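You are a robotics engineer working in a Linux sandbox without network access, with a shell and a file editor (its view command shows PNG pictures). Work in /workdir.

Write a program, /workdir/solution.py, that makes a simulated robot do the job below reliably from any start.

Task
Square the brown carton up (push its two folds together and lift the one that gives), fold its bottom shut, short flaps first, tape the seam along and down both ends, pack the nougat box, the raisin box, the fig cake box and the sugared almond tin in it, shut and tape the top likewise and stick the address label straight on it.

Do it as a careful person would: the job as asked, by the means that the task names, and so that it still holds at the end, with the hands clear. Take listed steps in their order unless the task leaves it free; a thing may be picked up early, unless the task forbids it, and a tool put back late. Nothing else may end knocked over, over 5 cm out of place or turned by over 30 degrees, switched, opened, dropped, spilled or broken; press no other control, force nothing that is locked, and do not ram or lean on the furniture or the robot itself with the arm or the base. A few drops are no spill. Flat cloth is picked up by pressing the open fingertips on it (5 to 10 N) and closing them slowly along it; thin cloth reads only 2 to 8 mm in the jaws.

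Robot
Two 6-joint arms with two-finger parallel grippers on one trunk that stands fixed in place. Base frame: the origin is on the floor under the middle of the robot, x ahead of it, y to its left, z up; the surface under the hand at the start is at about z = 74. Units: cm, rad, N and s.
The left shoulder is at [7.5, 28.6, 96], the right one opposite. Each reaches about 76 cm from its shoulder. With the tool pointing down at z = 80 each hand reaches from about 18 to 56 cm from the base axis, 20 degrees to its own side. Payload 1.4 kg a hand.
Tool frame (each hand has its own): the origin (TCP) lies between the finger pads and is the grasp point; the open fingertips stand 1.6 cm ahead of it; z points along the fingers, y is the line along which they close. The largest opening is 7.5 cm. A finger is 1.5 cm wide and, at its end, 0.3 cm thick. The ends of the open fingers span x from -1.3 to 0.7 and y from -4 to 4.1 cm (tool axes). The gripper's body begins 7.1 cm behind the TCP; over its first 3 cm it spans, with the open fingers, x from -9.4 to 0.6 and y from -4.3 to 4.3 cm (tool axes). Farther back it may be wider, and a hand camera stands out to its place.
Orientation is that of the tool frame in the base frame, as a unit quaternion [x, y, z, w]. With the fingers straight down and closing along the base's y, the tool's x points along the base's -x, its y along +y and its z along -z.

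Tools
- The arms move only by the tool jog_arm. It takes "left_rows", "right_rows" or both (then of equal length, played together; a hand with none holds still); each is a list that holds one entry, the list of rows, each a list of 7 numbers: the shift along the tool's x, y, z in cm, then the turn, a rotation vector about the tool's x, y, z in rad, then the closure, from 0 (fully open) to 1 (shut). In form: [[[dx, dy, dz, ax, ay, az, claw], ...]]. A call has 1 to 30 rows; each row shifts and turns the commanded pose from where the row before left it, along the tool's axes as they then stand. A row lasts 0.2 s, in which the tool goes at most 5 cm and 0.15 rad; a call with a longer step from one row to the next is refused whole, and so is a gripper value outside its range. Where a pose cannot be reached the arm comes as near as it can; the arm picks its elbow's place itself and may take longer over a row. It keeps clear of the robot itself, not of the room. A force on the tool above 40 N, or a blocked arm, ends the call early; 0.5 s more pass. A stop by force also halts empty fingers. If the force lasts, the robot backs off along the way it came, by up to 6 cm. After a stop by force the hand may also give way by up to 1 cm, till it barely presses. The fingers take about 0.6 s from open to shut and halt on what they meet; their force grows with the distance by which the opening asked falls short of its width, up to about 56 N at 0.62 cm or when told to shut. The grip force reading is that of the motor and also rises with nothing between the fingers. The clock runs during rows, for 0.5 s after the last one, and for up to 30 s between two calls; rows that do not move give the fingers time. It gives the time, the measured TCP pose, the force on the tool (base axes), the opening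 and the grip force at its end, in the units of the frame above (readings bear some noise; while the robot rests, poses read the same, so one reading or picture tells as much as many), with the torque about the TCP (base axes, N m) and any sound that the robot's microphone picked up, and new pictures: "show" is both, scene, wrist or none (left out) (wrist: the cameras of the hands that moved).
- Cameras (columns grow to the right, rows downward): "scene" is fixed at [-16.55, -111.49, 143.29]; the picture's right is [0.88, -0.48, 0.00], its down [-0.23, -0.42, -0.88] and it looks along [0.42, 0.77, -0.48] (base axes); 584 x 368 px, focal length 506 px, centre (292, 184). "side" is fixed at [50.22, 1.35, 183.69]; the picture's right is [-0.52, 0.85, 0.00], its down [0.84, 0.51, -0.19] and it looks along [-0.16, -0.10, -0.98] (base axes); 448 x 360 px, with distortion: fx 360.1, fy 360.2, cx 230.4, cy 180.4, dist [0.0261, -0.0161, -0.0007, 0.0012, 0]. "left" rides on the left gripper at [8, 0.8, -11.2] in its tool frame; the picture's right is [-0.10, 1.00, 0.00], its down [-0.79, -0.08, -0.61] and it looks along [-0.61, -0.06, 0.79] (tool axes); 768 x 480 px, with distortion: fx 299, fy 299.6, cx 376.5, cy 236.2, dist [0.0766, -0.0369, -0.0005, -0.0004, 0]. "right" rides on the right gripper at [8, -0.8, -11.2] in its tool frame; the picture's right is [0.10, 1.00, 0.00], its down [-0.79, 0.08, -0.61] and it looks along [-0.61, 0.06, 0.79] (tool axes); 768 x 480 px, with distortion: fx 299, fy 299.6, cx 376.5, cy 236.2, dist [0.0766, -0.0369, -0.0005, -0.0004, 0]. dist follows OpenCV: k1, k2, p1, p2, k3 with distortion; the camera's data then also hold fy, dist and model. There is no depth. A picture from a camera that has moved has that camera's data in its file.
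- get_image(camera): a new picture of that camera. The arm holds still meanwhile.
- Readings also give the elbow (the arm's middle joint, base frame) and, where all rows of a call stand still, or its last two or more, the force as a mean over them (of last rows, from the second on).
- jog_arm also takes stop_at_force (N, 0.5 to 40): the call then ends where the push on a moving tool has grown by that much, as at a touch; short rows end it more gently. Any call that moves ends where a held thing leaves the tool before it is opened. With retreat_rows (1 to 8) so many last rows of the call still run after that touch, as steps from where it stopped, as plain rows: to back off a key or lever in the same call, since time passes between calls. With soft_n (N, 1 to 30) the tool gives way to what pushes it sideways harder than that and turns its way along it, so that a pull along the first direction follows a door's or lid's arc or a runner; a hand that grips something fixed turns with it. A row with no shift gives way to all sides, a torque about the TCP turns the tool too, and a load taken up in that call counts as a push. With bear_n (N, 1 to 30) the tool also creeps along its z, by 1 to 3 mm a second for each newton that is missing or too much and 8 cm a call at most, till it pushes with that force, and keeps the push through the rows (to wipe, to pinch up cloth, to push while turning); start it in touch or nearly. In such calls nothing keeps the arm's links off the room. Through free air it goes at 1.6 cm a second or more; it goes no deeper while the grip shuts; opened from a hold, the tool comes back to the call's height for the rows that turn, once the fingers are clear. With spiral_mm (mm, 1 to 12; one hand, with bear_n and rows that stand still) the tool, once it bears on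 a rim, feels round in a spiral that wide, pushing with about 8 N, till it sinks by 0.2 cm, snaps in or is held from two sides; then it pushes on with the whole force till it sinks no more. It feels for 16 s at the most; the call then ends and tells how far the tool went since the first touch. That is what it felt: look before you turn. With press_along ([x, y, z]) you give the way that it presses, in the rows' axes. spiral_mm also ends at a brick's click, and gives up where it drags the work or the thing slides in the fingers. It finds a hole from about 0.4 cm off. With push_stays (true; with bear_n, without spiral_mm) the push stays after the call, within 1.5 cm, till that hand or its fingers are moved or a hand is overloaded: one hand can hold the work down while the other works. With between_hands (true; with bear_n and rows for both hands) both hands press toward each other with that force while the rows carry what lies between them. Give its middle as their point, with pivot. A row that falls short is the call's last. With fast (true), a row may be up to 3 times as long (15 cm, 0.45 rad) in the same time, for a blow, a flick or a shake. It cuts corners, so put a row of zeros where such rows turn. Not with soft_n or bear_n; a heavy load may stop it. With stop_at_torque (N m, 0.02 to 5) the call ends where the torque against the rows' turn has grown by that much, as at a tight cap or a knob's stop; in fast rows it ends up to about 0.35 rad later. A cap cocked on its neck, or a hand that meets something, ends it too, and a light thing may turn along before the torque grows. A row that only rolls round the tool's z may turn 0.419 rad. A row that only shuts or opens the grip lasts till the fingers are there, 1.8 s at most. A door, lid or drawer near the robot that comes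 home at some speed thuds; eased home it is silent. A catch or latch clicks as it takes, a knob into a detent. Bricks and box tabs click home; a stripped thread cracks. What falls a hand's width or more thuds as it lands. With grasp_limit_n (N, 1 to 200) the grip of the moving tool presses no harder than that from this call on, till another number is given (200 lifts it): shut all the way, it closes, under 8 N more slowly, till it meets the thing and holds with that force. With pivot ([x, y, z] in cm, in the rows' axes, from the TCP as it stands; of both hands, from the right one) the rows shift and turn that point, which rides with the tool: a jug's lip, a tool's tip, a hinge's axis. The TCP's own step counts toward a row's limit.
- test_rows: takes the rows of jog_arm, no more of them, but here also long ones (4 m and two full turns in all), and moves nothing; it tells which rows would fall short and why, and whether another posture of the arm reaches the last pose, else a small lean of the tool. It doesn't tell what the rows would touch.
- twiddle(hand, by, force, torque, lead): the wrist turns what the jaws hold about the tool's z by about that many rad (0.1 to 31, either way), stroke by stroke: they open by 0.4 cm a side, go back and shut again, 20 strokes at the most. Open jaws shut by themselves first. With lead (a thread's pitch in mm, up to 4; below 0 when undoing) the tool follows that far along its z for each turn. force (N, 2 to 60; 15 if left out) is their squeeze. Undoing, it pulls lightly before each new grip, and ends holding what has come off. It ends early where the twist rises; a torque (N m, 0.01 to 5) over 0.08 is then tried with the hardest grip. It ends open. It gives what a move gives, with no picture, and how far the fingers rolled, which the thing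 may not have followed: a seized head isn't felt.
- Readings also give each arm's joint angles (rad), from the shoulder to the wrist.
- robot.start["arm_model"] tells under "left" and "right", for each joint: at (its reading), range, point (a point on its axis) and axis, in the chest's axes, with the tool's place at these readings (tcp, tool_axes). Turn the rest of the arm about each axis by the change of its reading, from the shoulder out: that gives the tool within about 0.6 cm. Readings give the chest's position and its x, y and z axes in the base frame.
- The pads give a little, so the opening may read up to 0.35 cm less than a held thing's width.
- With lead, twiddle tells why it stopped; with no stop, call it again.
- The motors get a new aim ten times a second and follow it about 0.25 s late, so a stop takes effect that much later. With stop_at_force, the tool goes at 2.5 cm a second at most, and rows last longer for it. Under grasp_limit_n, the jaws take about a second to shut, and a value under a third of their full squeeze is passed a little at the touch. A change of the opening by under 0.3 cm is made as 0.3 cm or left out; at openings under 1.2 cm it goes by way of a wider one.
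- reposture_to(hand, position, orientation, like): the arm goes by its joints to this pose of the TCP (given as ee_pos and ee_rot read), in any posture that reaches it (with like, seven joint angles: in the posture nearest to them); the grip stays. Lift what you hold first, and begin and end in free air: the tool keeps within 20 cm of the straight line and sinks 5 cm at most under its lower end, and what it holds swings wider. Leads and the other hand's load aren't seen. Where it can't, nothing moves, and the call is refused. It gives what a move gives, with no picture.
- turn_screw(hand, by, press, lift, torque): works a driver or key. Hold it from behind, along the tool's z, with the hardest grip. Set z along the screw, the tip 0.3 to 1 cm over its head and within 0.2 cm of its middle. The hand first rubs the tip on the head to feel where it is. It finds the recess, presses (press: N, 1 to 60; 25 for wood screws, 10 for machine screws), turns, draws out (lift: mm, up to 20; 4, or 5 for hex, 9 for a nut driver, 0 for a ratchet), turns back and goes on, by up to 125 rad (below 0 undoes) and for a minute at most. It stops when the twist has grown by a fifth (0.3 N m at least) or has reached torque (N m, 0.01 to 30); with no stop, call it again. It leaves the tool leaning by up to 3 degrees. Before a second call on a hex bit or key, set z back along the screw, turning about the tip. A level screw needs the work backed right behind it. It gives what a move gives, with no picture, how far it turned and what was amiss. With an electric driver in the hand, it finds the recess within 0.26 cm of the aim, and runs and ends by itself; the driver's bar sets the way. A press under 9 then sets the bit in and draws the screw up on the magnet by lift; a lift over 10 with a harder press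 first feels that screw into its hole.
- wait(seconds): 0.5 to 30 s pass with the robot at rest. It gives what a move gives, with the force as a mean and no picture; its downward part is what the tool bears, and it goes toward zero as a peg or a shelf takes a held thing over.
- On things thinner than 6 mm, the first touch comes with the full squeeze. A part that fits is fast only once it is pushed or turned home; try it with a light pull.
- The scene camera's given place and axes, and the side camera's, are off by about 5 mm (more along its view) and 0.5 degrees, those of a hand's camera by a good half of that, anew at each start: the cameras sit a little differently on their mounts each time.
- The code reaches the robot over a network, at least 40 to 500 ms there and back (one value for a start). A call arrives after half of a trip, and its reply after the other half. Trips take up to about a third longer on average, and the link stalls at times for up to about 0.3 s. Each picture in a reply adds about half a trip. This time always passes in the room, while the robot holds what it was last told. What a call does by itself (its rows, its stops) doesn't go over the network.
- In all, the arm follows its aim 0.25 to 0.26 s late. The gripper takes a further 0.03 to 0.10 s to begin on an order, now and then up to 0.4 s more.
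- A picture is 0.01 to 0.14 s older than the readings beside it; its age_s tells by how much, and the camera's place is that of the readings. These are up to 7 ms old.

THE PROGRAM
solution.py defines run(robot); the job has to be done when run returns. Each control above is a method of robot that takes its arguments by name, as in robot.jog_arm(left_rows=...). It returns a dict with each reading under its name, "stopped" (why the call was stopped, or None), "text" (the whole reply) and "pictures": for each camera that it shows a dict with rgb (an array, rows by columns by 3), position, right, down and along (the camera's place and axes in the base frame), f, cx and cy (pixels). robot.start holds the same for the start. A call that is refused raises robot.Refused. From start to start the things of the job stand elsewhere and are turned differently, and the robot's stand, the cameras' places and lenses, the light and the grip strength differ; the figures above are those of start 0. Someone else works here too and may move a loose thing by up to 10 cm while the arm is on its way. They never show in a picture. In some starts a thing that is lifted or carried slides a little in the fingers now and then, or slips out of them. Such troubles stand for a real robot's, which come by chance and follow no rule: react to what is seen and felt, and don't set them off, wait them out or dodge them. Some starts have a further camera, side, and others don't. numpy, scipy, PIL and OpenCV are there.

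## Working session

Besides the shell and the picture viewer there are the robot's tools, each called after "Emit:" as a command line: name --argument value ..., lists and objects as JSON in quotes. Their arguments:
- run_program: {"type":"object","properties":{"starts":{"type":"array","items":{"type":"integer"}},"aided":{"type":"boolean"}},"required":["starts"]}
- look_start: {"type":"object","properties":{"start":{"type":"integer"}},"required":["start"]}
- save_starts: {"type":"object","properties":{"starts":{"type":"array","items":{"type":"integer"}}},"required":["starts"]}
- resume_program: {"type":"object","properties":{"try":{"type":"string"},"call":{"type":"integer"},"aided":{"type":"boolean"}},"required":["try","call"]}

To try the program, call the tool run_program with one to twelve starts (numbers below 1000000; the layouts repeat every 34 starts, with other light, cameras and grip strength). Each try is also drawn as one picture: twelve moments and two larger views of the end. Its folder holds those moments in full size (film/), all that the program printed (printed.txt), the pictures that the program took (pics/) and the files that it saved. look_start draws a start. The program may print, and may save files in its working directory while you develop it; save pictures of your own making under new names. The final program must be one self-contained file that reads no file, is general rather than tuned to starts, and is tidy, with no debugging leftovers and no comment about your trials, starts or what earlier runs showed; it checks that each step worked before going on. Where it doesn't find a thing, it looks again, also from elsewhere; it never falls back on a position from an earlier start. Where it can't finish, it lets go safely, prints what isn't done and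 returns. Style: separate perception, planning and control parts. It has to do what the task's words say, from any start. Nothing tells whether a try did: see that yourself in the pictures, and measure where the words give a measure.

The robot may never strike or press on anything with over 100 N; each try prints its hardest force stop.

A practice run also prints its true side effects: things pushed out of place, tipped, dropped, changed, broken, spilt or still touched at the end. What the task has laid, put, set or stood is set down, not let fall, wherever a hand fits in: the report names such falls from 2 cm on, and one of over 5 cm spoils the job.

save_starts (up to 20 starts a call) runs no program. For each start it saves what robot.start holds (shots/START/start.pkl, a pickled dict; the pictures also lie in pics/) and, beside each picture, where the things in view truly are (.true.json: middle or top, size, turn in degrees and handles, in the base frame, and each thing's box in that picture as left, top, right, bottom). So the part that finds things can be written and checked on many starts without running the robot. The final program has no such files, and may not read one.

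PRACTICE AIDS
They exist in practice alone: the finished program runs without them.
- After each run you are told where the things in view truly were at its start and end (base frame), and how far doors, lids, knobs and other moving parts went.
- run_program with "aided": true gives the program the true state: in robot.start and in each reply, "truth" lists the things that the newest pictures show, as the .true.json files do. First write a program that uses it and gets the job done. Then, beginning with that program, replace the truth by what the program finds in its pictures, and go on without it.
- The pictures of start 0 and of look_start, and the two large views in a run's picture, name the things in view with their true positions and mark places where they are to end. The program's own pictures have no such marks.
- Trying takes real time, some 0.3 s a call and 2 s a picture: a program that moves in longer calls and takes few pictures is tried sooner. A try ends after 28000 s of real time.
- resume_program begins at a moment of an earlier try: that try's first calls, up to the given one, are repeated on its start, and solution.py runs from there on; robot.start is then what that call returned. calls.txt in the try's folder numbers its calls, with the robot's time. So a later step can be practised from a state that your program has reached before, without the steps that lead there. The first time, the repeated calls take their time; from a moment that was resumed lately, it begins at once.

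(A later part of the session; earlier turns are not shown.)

View /workdir/runs/115_start57/film.png

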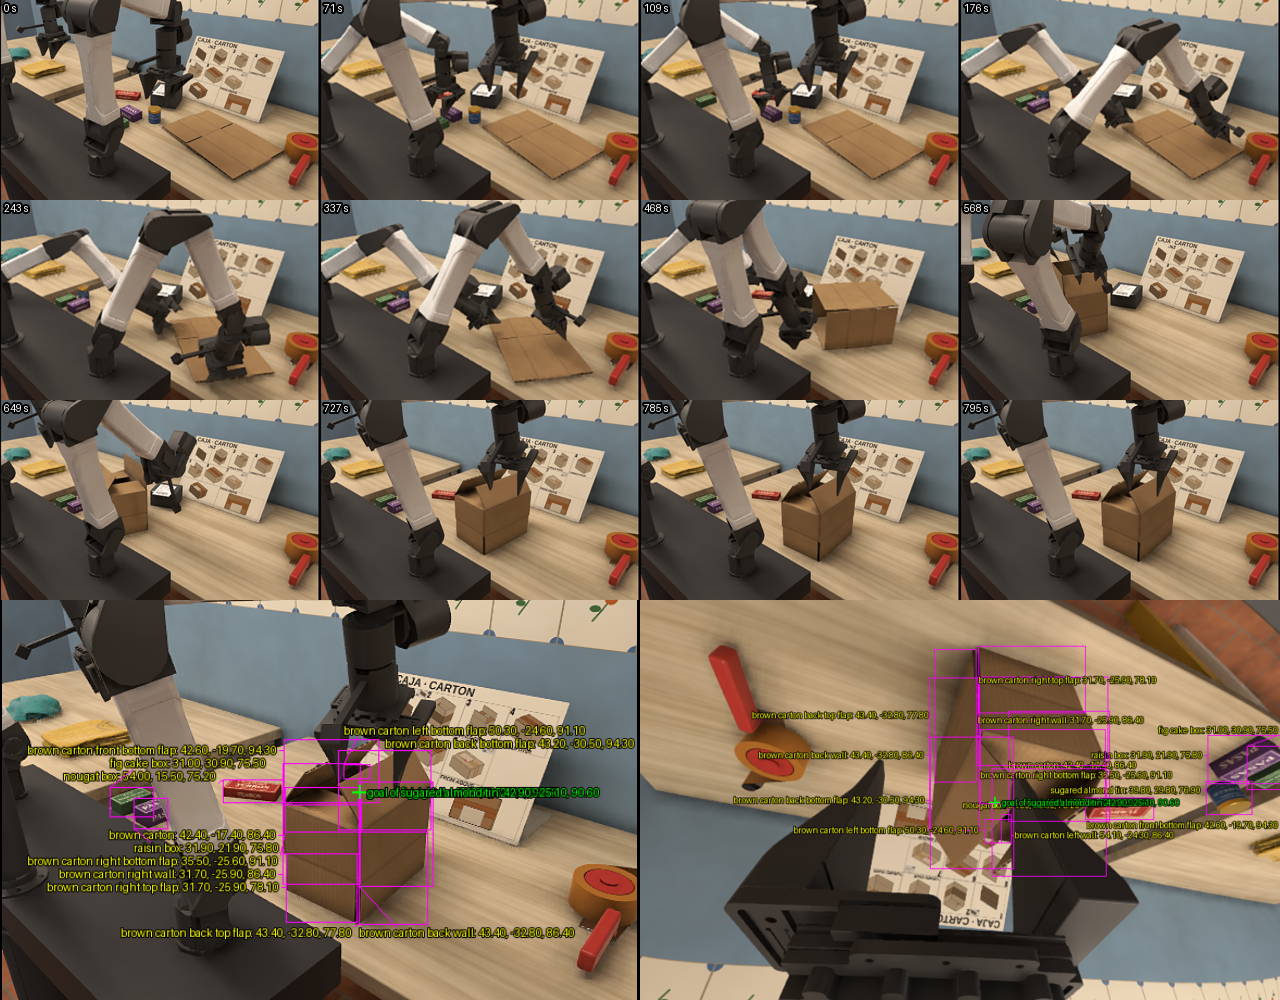

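```bash
cd /workdir && wc -l src/*.py && cat src/j_skills.py
```

```text
   158 src/a_geometry.py
   105 src/b_arms.py
    84 src/c_shapes.py
   252 src/d_vision.py
   306 src/e_world.py
   143 src/f_room.py
   749 src/g_plans.py
   274 src/h_rig.py
    65 src/i_eyes.py
   577 src/j_skills.py
    61 src/k_job.py
  2774 total


# ======================================================================================================================
# Control: the steps of the job
# ======================================================================================================================
class Skill:
    """Steps that share the rig, the eyes and the schedule."""
    ATTEMPTS = 5

    def __init__(self, rig, eyes):
        self.rig, self.eyes, self.world = rig, eyes, rig.world
        self.schedule, self.guesses, self.attempt = None, [], 0

    @property
    def flaps(self):
        return self.world.rest('carton')[1:]

    def insist(self, step, *arguments):
        """Takes a step; after trouble, frees the hands, looks again and takes it anew."""
        for self.attempt in range(self.ATTEMPTS):
            self.guesses = [self.world.guess('carton')]
            try:
                return step(*arguments)
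            except Trouble:
                if self.attempt == self.ATTEMPTS - 1:
                    raise
            lost = self.back_off()
            self.eyes.seek('carton', self.guesses)
            for name in lost:
                self.eyes.seek(name)

    def foresee(self, place=None, spread=0.8, flaps=(), **shape):
        """The carton is about to come to that place, with those flaps bent; after trouble it may or may not have."""
        self.world.expect('carton', place, spread, **shape)
        self.world.bent(dict(flaps))
        self.guesses.append(self.world.guess('carton'))

    def back_off(self):
        """Frees the hands from whatever they touch; what they carry stays in them. Gives the things that they have lost."""
        rig, world, lost = self.rig, self.world, []
        for hand, arm in rig.arms.items():
            arm.point = TIP
            with contextlib.suppress(Trouble):
                if not self.eyes.resting(hand):
                    rig.lift(0.5, hand)
                    rig.move(**{hand: ()}, rest=4)
                for name, (_, grip) in [item for item in world.held.items() if item[1][0] == hand and arm.gap < 1]:
                    fallen = rig.at(hand) @ grip.inv()
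                    world.expect(name, on_table(*fallen.p[:2], fallen.yaw), 2.5, rest=())
                    arm.carry()
                    lost.append(name)
                if arm.weight:
                    rig.move(**{hand: rig.at(hand).shifted(Z * 7)}, speed=6)
                elif not self.eyes.resting(hand):
                    if arm.aim.claw == 1 and arm.gap > 0.12:
                        rig.move(**{hand: max(1 - (arm.gap + 2) / FULL_GAP, 0)}, rest=3)
                    rig.move(**{hand: [rig.at(hand).ahead(-4), rig.at(hand).ahead(-6).shifted(Z * 2)]}, speed=6)
        return lost

    def fitted(self, plan):
        """The plan, suited to where its thing now is."""
        plan = copy.copy(plan)
        plan.follow(self.world)
        tune(self.world, [plan])
        return plan

    def approach(self, plan, stance, claw):
        """Brings the hands to stance(), which hangs on the plan; looks from there, and corrects both."""
        for _ in range(3):
            goals = stance()
            self.eyes.rest(*(hand for hand in HANDS if hand not in goals))
            order = sorted(goals, key=lambda hand: -self.rig.apart(hand, goals[hand]))
            if len(order) == 2 and self.rig.apart(order[0], goals[order[0]]) < 2:
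                self.eyes.rest(order[1])
            for hand in order:
                self.rig.travel(hand, goals[hand], 1 if self.rig.arms[hand].weight else claw[hand] if isinstance(claw, dict) else claw)
            if not self.eyes.see(plan.thing, *goals):
                self.eyes.seek(plan.thing)
            plan.follow(self.world)
            if all(norm(self.rig.goal(hand).p - pose.p) < 2 for hand, pose in stance().items()):
                return self.rig.reach(**stance())
        raise Trouble(f'the {plan.thing} does not keep its place')

    def pinch(self, force, *hands):
        self.rig.grip(force, *hands)
        check(all(0.1 < self.rig.gap(hand) < 1.0 for hand in hands), 'a flap is not between the fingers')

    def draw(self, move, width):
        """Pinches a thing and draws it over the table to the move's place."""
        rig, hand = self.rig, move.hand
        self.approach(move, lambda: {hand: (move.start @ move.grip).ahead(-5)}, 1 - move.OPENING / FULL_GAP)
        rig.reach(**{hand: move.start @ move.grip})
        rig.grip(30, hand)
        check(abs(rig.gap(hand) / width - 1) < 0.7, f'the {move.thing} is not between the fingers')
        self.world.expect(move.thing, move.place, 1.0)
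        self.guesses.append(self.world.guess('carton'))
        rig.reach(**{hand: move.way() + [move.place @ move.grip]}, speed=7)
        rig.move(**{hand: 1 - (width + 2.6) / FULL_GAP}, rest=3)
        rig.move(**{hand: (move.place @ move.grip).ahead(-5)})

    def bring(self, plan, hinge):
        """Draws the open carton to the plan's place, unless it stands well for it."""
        if not suits(self.world, plan):
            self.draw(best_of(self.world, Bringing.options(self.world, plan.place, hinge)), 0.5)


class Erecting(Skill):
    """From the flat carton to one that stands with its bottom up, and from there, once that is taped, to one with its top up."""

    def slide(self):
        rig, world = self.rig, self.world
        for _ in range(7):
            if suits(world, self.schedule.square, (1.8, 0.06)):
                return
            stroke = Sliding(self.schedule.square.place, start=world.place('carton')).stroke(world)
            check(stroke, 'the flat carton cannot be slid')
            self.approach(stroke, lambda: stroke.pressing(0, 4), 1)
            hands, end = list(stroke.points), stroke.shares[-1]
            rig.reach(**stroke.pressing(0, 2))
            rig.move(**stroke.pressing(0, 0.7, stroke.PRESS), speed=3)
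            self.foresee(stroke.pose(end), 1.5)
            rig.move(**{hand: [stroke.pressing(share, 0.7, stroke.PRESS)[hand] for share in stroke.shares] for hand in hands}, speed=6)
            rig.track(**stroke.pressing(end, 0.7, stroke.PRESS), tries=2)
            rig.lift(5, *hands)
            check(self.eyes.see('carton', *hands), 'the flat carton is not to be seen')

    def square(self):
        plan = self.fitted(self.schedule.square)
        if plan.opened <= plan.AJAR:
            if plan.opened < 7:
                self.world.expect('carton', rest=())
                self.slide()
            plan = self.fitted(plan)
            self.crack(plan)
        if abs(plan.opened - 90) > 8:
            self.raise_wall(plan)
        check(abs(self.world.rest('carton')[0]) < 12, 'the carton does not stay square')

    def crack(self, plan):
        """Pins the lower side by the rim of a flap, feels for the right fold, pushes it in and raises it part way."""
        rig, ahead = self.rig, lambda distance: plan.fold.R[:, 0] * distance
        self.approach(plan, lambda: dict(left=plan.rim(-9, 2.5), right=plan.crack(0, 0, (-17.2, 2.5))), 0)
        rig.move(left=plan.rim(-8.7, 1.3), right=plan.crack(0, 0, (-16.7, 1.3)))
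        rig.skim('left', ahead(1), 2.2, 0.55)
        pinned = rig.goal('left').shifted(ahead(0.6) - Z * 0.4)
        rig.move(left=[pinned, Push(pinned, ahead(1) - Z * 11, plan.LOWER_TIP)], speed=2, rest=2)
        met = rig.skim('right', plan.fold.R[:, 1], 3.6, 0.3)
        check(met, 'the fold was not felt')
        flat, force = (plan.fold.inv() @ met @ plan.LOWER_TIP)[1:] - (0, 0.1), 1.15 + 0.15 * self.attempt
        rig.move(right=plan.crack(0, force, flat), speed=2.5)
        rig.move(right=[plan.crack(angle, force, flat) for angle in (5, 15, 25, 35, 44, 53, 62)], speed=4, rest=10)
        rig.move(right=[plan.crack(44, 0, flat), plan.crack(30, 0, flat - (0.5, 0)), plan.crack(25, 0, flat - (3, 0))], speed=6)
        rig.move(left=[pinned.shifted(Z * 0.6), pinned.shifted(ahead(-2.8) + Z), pinned.shifted(ahead(-5.5) + Z * 2)], speed=6)
        self.foresee(rest=[65])
        self.world.belief.loosen('carton', (0, 0, 0, 8))

    def raise_wall(self, plan):
        """Pins the lower side, and bends the walls well past square till they stay square."""
        rig, world = self.rig, self.world
        self.approach(plan, lambda: dict(left=plan.pin(-9, 1.8), right=plan.under(plan.opened)), 1)
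        check(plan.opened > plan.AJAR, 'the flat carton has not opened')
        pinned, first = plan.pin(-5.7, 0.6), min(plan.opened, 87) - 9
        rig.reach(left=plan.pin(-6.1, 1.5), speed=4)
        rig.move(left=[pinned, Push(pinned, Z * -9, plan.LEFT_TIP)], speed=3, rest=2)
        rig.move(right=[plan.lift(angle) for angle in (first, 13, 25, 45, 65, 87) if angle >= first], speed=7)
        self.guesses = [(plan.place, 1.0, lying_carton, [shear]) for shear in (80, 60, 40, 20, 5)]
        for attempt in range(4):
            rig.move(right=[plan.lift(angle) for angle in np.linspace(87, 138, 4)], rest=10)
            rig.move(right=[plan.lift(angle, 0) for angle in (125, 105, 87, 68)], rest=2)
            if attempt:
                check(self.eyes.see('carton', *HANDS, guesses=self.guesses), 'the carton is not to be seen')
                if not 6 < world.rest('carton')[0] < 25:
                    break
        rig.move(left=[pinned.shifted(Z * 0.6), pinned.ahead(-3).shifted(Z * 0.6), pinned.ahead(-7).shifted(Z)], speed=5)

    def upend(self):
        self.roll_up(self.schedule.upend, BOTTOM_UP)

    def right(self):
        self.roll_up(self.schedule.right, TOP_UP)

    def roll_up(self, plan, hinge):
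        """Rolls the lying carton onto its far end by its side flaps, taking a new grip half way."""
        rig, world = self.rig, self.world
        if len(world.rest('carton')) == 5:
            return
        if self.fitted(plan).lack > max(plan.lack + 1, 4.5):
            self.draw(best_of(world, self.fitted(plan).bringings(world.place('carton'), plan.start)), 0.5)
        plan = self.fitted(plan)
        self.approach(plan, lambda: plan.rolled(0, False, 0, 3.6), 0.55)
        rig.reach(**plan.rolled(0, False), speed=5)
        self.pinch(10, *HANDS)
        self.foresee(plan.end @ Pose(X * -4) @ plan.mouth.inv() @ world.place('carton'))
        self.foresee(plan.place, 1.2, shape=partial(standing_carton, hinge), rest=np.zeros(5))
        rig.both([plan.rolled(turn, False, 0.8) for turn in range(10, 50, 10)] + [plan.rolled(50, False, 0.3)])
        for hand in HANDS:
            rig.move(**{hand: 0.6}, rest=2)
            rig.reach(**{hand: plan.rolled(50, True, 0.3)[hand]}, speed=8)
            self.pinch(10, hand)
        rig.both([plan.rolled(turn, True, 1.0) for turn in range(60, 91, 10)] + [plan.rolled(90, True)], rest=2)
        rig.move(0.6, 0.6, rest=3)
        rig.both([plan.rolled(90, True, 0, 5)], speed=6)
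        check(self.eyes.see('carton', *HANDS), 'the carton does not stand')

    def topple(self):
        """Lifts the upturned carton by its near end, so that it swings round, and lays it on its far wall."""
        rig, world, force = self.rig, self.world, 6.0
        if world.shapes['carton'] is toppled_carton:
            return
        plan = self.fitted(self.schedule.topple)
        self.approach(plan, lambda: plan.taking(0.8, 0, 5), 0)
        rig.reach(**plan.taking(1.0))
        rig.move(**plan.taking(), speed=4)
        rig.move(**plan.taking(0, force), speed=3)
        self.foresee(plan.place, 1.5, shape=toppled_carton, rest=())
        rig.both([plan.lifting(share, force) for share in np.linspace(0.1, 1, 10)], speed=6, rest=6)
        rig.both([plan.lowering(ahead, z, 0, force) for ahead, z in ((5.5, 1.7), (2.5, 1.0), (0, 0))], speed=3)
        rig.move(**plan.lowering(0, 0, 0.6), speed=3)
        rig.both([plan.lowering(0, 0, 1.2, 0, 2), plan.lowering(0, 0, 1, 0, 6)])
        check(self.eyes.see('carton', *HANDS), 'the carton does not lie on its end wall')


class Closing(Skill):
    """Shuts the upper flaps, short ones first."""
    missed = np.zeros(3)

    def crease(self, hinge, flap):
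        """Bends a short flap in a pinch, so that its crease is no longer stiff."""
        rig = self.rig
        self.bring(self.schedule.tuck[hinge], hinge)
        plan = self.fitted(self.schedule.tuck[hinge])
        self.approach(plan, lambda: dict(left=plan.short_pinch(flap, 0, 5.8)), 0.4)
        if self.flaps[flap] > 18:
            return
        rig.reach(left=plan.short_pinch(flap, 0), speed=8)
        self.pinch(45, 'left')
        self.foresee(flaps={flap: 28})
        rig.move(left=[plan.short_pinch(flap, angle) for angle in (13, 25, 40, 52)], rest=12)
        rig.move(left=plan.short_pinch(flap, 28))
        rig.move(left=0.6, rest=2)
        rig.move(left=[plan.short_pinch(flap, 28, 3), plan.short_pinch(flap, 20, 7)])

    def fold(self, plan, pair, force, angles, rests, place):
        """Pushes two facing flaps in at once, which spring back to about the rests (flap: angle); held between the hands
        from the second angle on, the carton is drawn to the place."""
        rig = self.rig
        self.approach(plan, lambda: pair(22, 0, 4.5, 1), 0.3)
        rig.move(**pair(22), speed=4)
        self.foresee(place, flaps=rests)
        for i, angle in enumerate(angles):
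            plan.place = place if i > 1 else plan.place
            check(rig.track(**pair(angle, force), within=0.7) < 2.5, 'the flaps do not give')
        rig.wait(2.5)
        rig.relax(*HANDS)
        rest = min(rests.values())
        rig.both([pair(rest + 20), pair(rest, 0, 0, 1.5), pair(rest - 25, 0, 1, 2.2), pair(15, 0, 3.5, 2)])
        seen = self.eyes.see('carton', *HANDS)
        check(seen and all(self.flaps[flap] > 0.7 * rest for flap in rests), 'the flaps have not stayed down')

    def fold_shorts(self, hinge):
        plan = self.fitted(self.schedule.tuck[hinge])
        self.fold(plan, plan.shorts, 3.1, (38, 55, 75, 98, 122 if hinge == BOTTOM_UP else 110), {0: 70, 2: 70}, plan.place)

    def take_long(self, plan, flap, place):
        """Pinches a long flap's end, and by it carries the carton to the place."""
        rig = self.rig
        taking = lambda: plan.long_pinch(flap, max(self.flaps[flap] - 3, 0), 6 * (flap == 3))
        self.approach(plan, lambda: dict(right=taking().ahead(-6.5)), 0.45)
        rig.reach(right=taking(), speed=8)
        rig.move(right=(plan.long_pinch(flap, 3, 2), 1), rest=5, grasp_limit_n=45)
        check(0.1 < rig.gap('right') < 1.0, 'a long flap is not between the fingers')
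        carry = Bringing(place, start=plan.place, hand='right', grip=plan.place.inv() @ plan.long_pinch(flap, 3))
        tune(self.world, [carry])
        self.foresee(place)
        rig.reach(right=carry.way() + [place @ carry.grip], speed=8)
        plan.place = place

    def bend_long(self, plan, flap, *angles):
        self.foresee(flaps={flap: 37, 0: 86, 2: 86})
        for angle in angles:
            self.rig.track(right=Push(plan.long_pinch(flap, angle, 2), -Z), tries=1)

    def leave_long(self, plan, flap):
        rig = self.rig
        rig.wait(3)
        rig.move(right=plan.long_pinch(flap, 42), speed=6)
        rig.move(right=0.65, rest=2)
        rig.move(right=plan.leaving(flap))
        check(self.eyes.see('carton', 'right') and self.flaps[flap] > plan.BENT, 'a long flap has not stayed in')

    def tuck(self, hinge):
        """Bends the near long flap in while the left fingers hold both short flaps down."""
        rig, plan = self.rig, copy.copy(self.schedule.tuck[hinge])
        if self.flaps[1] > plan.BENT:
            return
        plan.follow(self.world)
        self.take_long(plan, 1, self.schedule.tuck[hinge].place)
        rig.travel('left', plan.hold(2.5, 14, 5, 15), 1)
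        rig.reach(left=[plan.hold(2.5, 5, 5, 8), plan.hold(3, -6, 4.5)], speed=8)
        rig.move(left=Push(plan.hold(3.2, -6, -1.2), Z * -2.5), speed=5)
        self.bend_long(plan, 1, 20, 38)
        rig.move(left=[plan.hold(3.2, -6, 2), plan.hold(3, 5, 3, 8), plan.hold(3, 16, 4, 15)])
        self.bend_long(plan, 1, 54, 70)
        self.leave_long(plan, 1)

    def turn_and_bend(self, hinge):
        """Swings the carton lengthwise by its far long flap, and bends that in."""
        plan = copy.copy(self.schedule.seal[hinge])
        if self.flaps[3] > plan.BENT:
            return
        plan.follow(self.world)
        self.take_long(plan, 3, self.schedule.seal[hinge].place)
        self.bend_long(plan, 3, 25, 50, 70)
        self.leave_long(plan, 3)

    def fold_longs(self, hinge):
        station = self.schedule.seal[hinge]
        plan, aimed = self.fitted(station), station.place.shifted(-self.missed * (self.attempt > 0))
        self.fold(plan, plan.longs, 6.0, (45, 62, 64, 75, 84), {1: 51, 3: 51}, aimed)
        self.missed = np.clip(self.world.place('carton').p - aimed.p, -1.5, 1.5)
        check(self.attempt > 1 or suits(self.world, station), 'the carton has left its place')


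class Handling(Skill):
    """Takes things up, and sets them down."""

    def take(self, plan, force, width, weight, balls):
        rig, hand = self.rig, plan.hand
        self.world.expect(plan.thing)
        self.approach(plan, lambda: {hand: plan.hover}, 0)
        rig.reach(**{hand: plan.pose.shifted(Z * 2).ahead(-0.7)})
        rig.reach(**{hand: plan.pose}, speed=4)
        rig.grip(force, hand)
        check(abs(rig.gap(hand) - width) < 0.7, f'the {plan.thing} is not between the fingers')
        rig.arms[hand].carry(weight, plan.grip.inv() @ (Z * 2.5), balls)
        self.world.take(plan.thing, hand, plan.grip)
        rig.move(**{hand: plan.pose.shifted(Z * 8)})

    def lower(self, hand, way):
        """Lowers what the hand carries along the way, and stops holding its weight."""
        rig = self.rig
        for pose in way[:-1]:
            rig.move(**{hand: pose}, speed=7)
            check(norm(rig.arms[hand].error) < 2.0, 'something is in the way')
            check(rig.gap(hand) > 1, 'the jaws are empty')
            rig.settle(hand, within=0.3, tries=1)
        rig.move(**{hand: way[-1]}, speed=3)
        rig.arms[hand].carry()
        rig.move(**{hand: ()})

    def set_down(self, plan):
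        rig, hand = self.rig, plan.hand
        pose = plan.place @ self.world.place(plan.thing).inv()
        rig.travel(hand, pose.shifted(Z * 7))
        self.lower(hand, [pose.shifted(Z * z) for z in (2, 0.1)])
        self.world.expect(plan.thing, plan.place, rest=())
        rig.move(**{hand: 0}, rest=3)
        rig.move(**{hand: [pose.shifted(Z * 2).ahead(-0.7), pose.shifted(Z * 3).ahead(-4)]})


class Filling(Handling):
    """Moves the goods out of the way, and later into the carton."""

    def take_goods(self, plan):
        self.take(plan, 22, GOODS[plan.thing][0][1], 1.2, goods_load(plan.thing, plan.grip))

    def any_grip(self, name):
        grips = [goods_grip(name, cos_sin(tilt)[1] + along, tilt) for along in (0, -1.5, 1.5)[:1 if name == TIN else 3]
                 for tilt in (0, 15, -15, 30, 45, 60)]
        return best_of(self.world, Fetching.options(self.world, name, grips))

    def park(self, name, for_long=True):
        world = self.world
        if name not in world.held:
            self.take_goods(self.any_grip(name))
        self.set_down(self.schedule.parking(world, name, for_long))

    def clear(self):
        """Parks the goods that are in the way, those first that are easiest to take."""
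        waiting = set(GOODS)
        while names := [name for name in sorted(waiting) if self.schedule.in_the_way(self.world, name)]:
            name = min(names, key=lambda name: self.any_grip(name).lack)
            self.insist(self.park, name)
            waiting.remove(name)

    def pack(self, name):
        rig, world, plan = self.rig, self.world, copy.copy(self.schedule.pack)
        if world.swing(name) > plan.SWING:
            self.park(name, for_long=False)
        if name not in world.held:
            self.bring(plan, TOP_UP)
            if self.schedule.packing_grip(world, name).lack > 2.5:
                self.park(name, for_long=False)
            self.take_goods(self.schedule.packing_grip(world, name))
        plan.follow(world)
        world.expect('carton', spread=0.4)
        self.approach(plan, lambda: dict(left=plan.way(name)[0] @ plan.grip(name)), 1)
        check(world.swing(name) <= plan.SWING, f'the {name} has swung round in the jaws')
        way = [foot @ plan.grip(name) for foot in plan.way(name)]
        self.lower('left', way[1:])
        world.remove(name)
        rig.move(left=1 - (GOODS[name][0][1] + 0.9) / FULL_GAP, rest=3)
        rig.move(left=way[-2::-1])


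class Taping(Handling):
    """Rolls the tape up the far wall, along the seam and down the near wall, while the left hand holds the carton."""
    home = origin = None

    @property
    def parted(self):
        return self.rig.heard.rfind('snap') > self.rig.heard.rfind('rip')

    def roll(self, plan, *way, tries=1):
        """Leads the roller along the way; gives what it lacks of the end, in the carton's axes."""
        arm = self.rig.arms['right']
        arm.point = plan.grip.inv().p
        if way[1:]:
            self.rig.move(right=[plan.roller(*at) for at in way[:-1]], speed=4)
        self.rig.track(tries, 0.4, 4, right=plan.roller(*way[-1]))
        error, arm.point = arm.error, TIP
        return error @ plan.place.R

    def roll_on_wall(self, plan, *way):
        """The same against an end wall, which may give way: the plan moves along with it, by the distance given back."""
        lack = self.roll(plan, *way)[0]
        self.rig.arms['right'].aim.trim -= 0.8 * lack * plan.place.R[:, 0]
        plan.place = plan.place @ Pose(X * -lack)
        return -lack

    def watch(self, plan, *hands):
        """Looks where the shut carton has got to."""
        self.foresee(plan.place, rest=(self.world.rest('carton')[0], 90, 88, 90, 88))
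        if self.eyes.see('carton', *hands):
            plan.follow(self.world)

    def take_gun(self, plan):
        """Takes the gun up, drawing it nearer first if it lies too far off for the grip."""
        fetch = best_of(self.world, plan.gun_fetches(self.world.place('gun')), 1.5)
        if norm(fetch.place.p - self.world.place('gun').p) > 1:
            move = best_of(self.world, Drawing.options(fetch.place, self.world.place('gun')))
            self.draw(move, HANDLE_WIDTH)
            self.origin = self.origin or move.start
        self.take(fetch, 200, HANDLE_WIDTH, 4.0, plan.gun_load())
        self.home = fetch

    def tape(self, hinge):
        rig, world, plan = self.rig, self.world, self.fitted(self.schedule.seal[hinge])
        if 'gun' not in world.held:
            self.take_gun(plan)
        world.expect('carton', spread=0.4)
        self.approach(plan, lambda: dict(left=plan.weigh(7), right=plan.roller(plan.END + 1.8, 3, 36)), 0.2)
        for z, force in ((3.6, 1), (2, 7), (0.2, plan.WEIGHT)):
            error = rig.track(2, left=plan.weigh(z, force))
        check(error < 1.5, 'the long flaps do not lie flat')
        felt = copy.copy(plan)
        self.lay_far_leg(felt)
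        self.lay_far_half(plan, felt)
        self.lay_near_half(felt)
        self.push_on(felt, plan.pushed.place)
        self.lay_near_leg(felt)
        world.expect('carton', spread=1.0)
        views = self.eyes.see('carton', 'left')
        check(views and min(self.flaps[1::2]) > 75, 'the tape does not hold the flaps')

    def lay_leg(self, plan, side, stops, forces):
        """Rolls along the far (1) or near (-1) wall by the stops (z, slope), ever harder till the tape is heard running."""
        wall, off = side * plan.END, side * (plan.END + 1.0)
        for force in forces:
            self.roll(plan, (off, *stops[0]), tries=3)
            self.rig.heard, yielded = '', 0.0
            for stop in (stops[0], *stops):
                yielded += self.roll_on_wall(plan, (wall, *stop, -side * force * (1 if abs(yielded) < 3 else 0.6)))
            if 'rip' in self.rig.heard:
                return
            self.roll(plan, (off + side * 0.5, *stops[-1]))
        raise Trouble('the tape does not take on an end wall')

    def lay_far_leg(self, plan):
        end, r = plan.END, plan.ROLLER
        self.roll(plan, (end + 1.8, 1, 28), (end + 1.8, 1 - plan.leg, 18))
        self.lay_leg(plan, 1, [(-plan.leg, 10), (-0.6 * plan.leg, 13), (-1.2, 20)], (4, 6, 8))
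        self.roll(plan, (end + 0.3, 0.3, 28), tries=2)
        self.watch(plan, *HANDS)
        self.roll(plan, (end - 0.2 * r, r, 32), (end - r - 0.8, r + 0.5, 33), tries=2)

    def lay_seam(self, plan, *stops):
        for x, slope, press in stops:
            lack = self.roll(plan, (x, plan.ROLLER, slope, 0, press))
            check(abs(lack[1]) < 2.2 and lack[2] < 1.8, 'the roller has left the seam')
        check('rip' in self.rig.heard and 'snap' not in self.rig.heard, 'the tape does not run')
        self.rig.heard = ''

    def lay_far_half(self, held, plan):
        """Rolls up to the left hand, which then lets go and looks where the carton is."""
        edge, stop = plan.END - plan.ROLLER, (plan.place.inv() @ held.place).p[0] + held.HALFWAY
        self.rig.heard = ''
        self.lay_seam(plan, (edge - 1.3, 30, 4), ((edge + stop) / 2 - 0.5, 23, 6), (stop, 17, 6))
        self.rig.move(left=held.release())
        self.watch(plan, *HANDS)

    def lay_near_half(self, plan):
        end, r = plan.END, plan.ROLLER
        self.lay_seam(plan, (-2, 28, 6), (-6.7, 39, 6), (r + 0.8 - end, 42, 5))
        self.roll(plan, (r + 0.6 - end, r + 0.6, 42), tries=3)
        self.roll(plan, (-end - 0.5, r, 42), (-end - 0.6, -0.8, 43))
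        self.roll(plan, (-end - 0.5, -1.6, 43), tries=3)

    def push_on(self, plan, goal):
        """Pushes the carton on with the roller, to where the gun has room at the near wall."""
        start, distance = plan.place, (plan.place.inv() @ goal.p)[0]
        for share in np.linspace(0, 1, 6):
            plan.place = start @ Pose(X * distance * share)
            self.roll(plan, (-plan.END, -1.7 - 0.5 * share, 44 + 11 * share, plan.drag))
        self.foresee(plan.place)

    def lay_near_leg(self, plan):
        """Rolls down the near wall while the left hand holds the carton, and tips the blade against it."""
        rig, end, leg = self.rig, plan.END, plan.leg
        rig.travel('left', plan.side_hold(4), 1)
        rig.reach(left=plan.side_hold(2))
        rig.move(left=plan.side_hold(0.2, plan.WEIGHT), speed=4)
        self.watch(plan, 'left')
        check(not self.parted, 'the tape has parted')
        self.lay_leg(plan, -1, [(-2, 55), (-1 - leg / 2, 55), (-leg, 55)], (6, 8.5, 11))
        for slope in (44, 37, 30):
            if not self.parted:
                self.roll(plan, (-end, -leg, slope, 4))
        self.roll(plan, (-end - 3.8, -leg, 35), (-end - 3.8, 2, 35))
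        self.world.expect('carton', plan.place)
        rig.move(left=[plan.side_hold(1), plan.side_hold(3).ahead(-10)])

    def put_back(self, hinge=TOP_UP):
        """Lays the gun down where it was taken and, after its last use, pushes it to where it was drawn from."""
        if 'gun' in self.world.held:
            self.set_down(self.home)
        if hinge == TOP_UP and self.origin and (self.origin.gap(self.world.place('gun')) > vec(2.5, 0.25)).any():
            self.draw(best_of(self.world, Drawing.options(self.origin, self.world.place('gun'))), HANDLE_WIDTH)


class Sticking(Skill):
    """Takes the label off its feeder and sticks it on the lid."""
    peeled = None

    def peel(self):
        rig, world = self.rig, self.world
        plan = self.peeled = best_of(world, (self.fitted(Peeling(roll=roll)) for roll in (90, -90)), 1.8)
        world.expect('feeder')
        self.approach(plan, lambda: dict(left=plan.pinch(5.5, 1)), 0.6)
        rig.reach(left=plan.pinch(2.6, 0.2), speed=5)
        rig.reach(left=plan.pinch(), speed=4)
        rig.grip(40, 'left')
        rig.move(left=plan.way(), speed=4)
        patch = np.array([(x, y, FEEDER_HEIGHT + 0.05) for x in np.arange(-1, 4.5) for y in np.arange(-2.5, 3)])
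        check((world.colour(self.eyes.views('left'), 'white', plan.place @ patch) or 0) < 0.3, 'the label is still on the feeder')
        rig.arms['left'].carry(0.02, TIP, np.array([(0, 0, 4, 4.0), (0, 0, 8, 4.0)]))

    def stick(self):
        rig, world = self.rig, self.world
        plan = self.fitted(Labelling(yaw=self.peeled.yaw, roll=self.peeled.roll))
        world.expect('carton', spread=0.4)
        self.approach(plan, lambda: dict(left=plan.lay(-2.6, 9), right=plan.sweep(4, 4, 0, 9)), 1)
        rig.reach(left=[plan.lay(x, z) for x, z in ((-2.6, 6.2), (-3.5, 4), (-4.1, 2), (-4.3, 0.9))], speed=3)
        rig.reach(right=[plan.sweep(3.5, 2.5), plan.sweep(3.5, 0.8)])
        rig.move(right=[plan.sweep(3.5, 0), plan.sweep(3.5, 0, 5)], speed=3, rest=2)
        rig.move(right=plan.sweep(1, 0, 5), speed=3)
        rig.arms['left'].carry()
        rig.move(left=(plan.lay(-4.3, 1.3), 0.85), rest=4)
        rig.move(left=[plan.lay(-7.4, 1.3), plan.lay(-9.9, 3.5)], speed=3)
        self.eyes.rest('left')
        rig.move(right=plan.sweep(-5, 0, 5), speed=3)
        rig.lift(6, 'right')
        spot = plan.place @ plan.SPOT
        world.put('label', partial(label_blocks, spot.p[2] - TABLE + 0.1), (*spot.p[:2], spot.yaw), (1.5, 1.0, 4.0))
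        views = self.eyes.views(*HANDS)
        check(world.update(views, 'label') and world.update(views, 'carton'), 'the label is not on the lid')
        check(abs(wrap(world.place('label').yaw - world.place('carton').yaw)) < 8, 'the label is askew')
```

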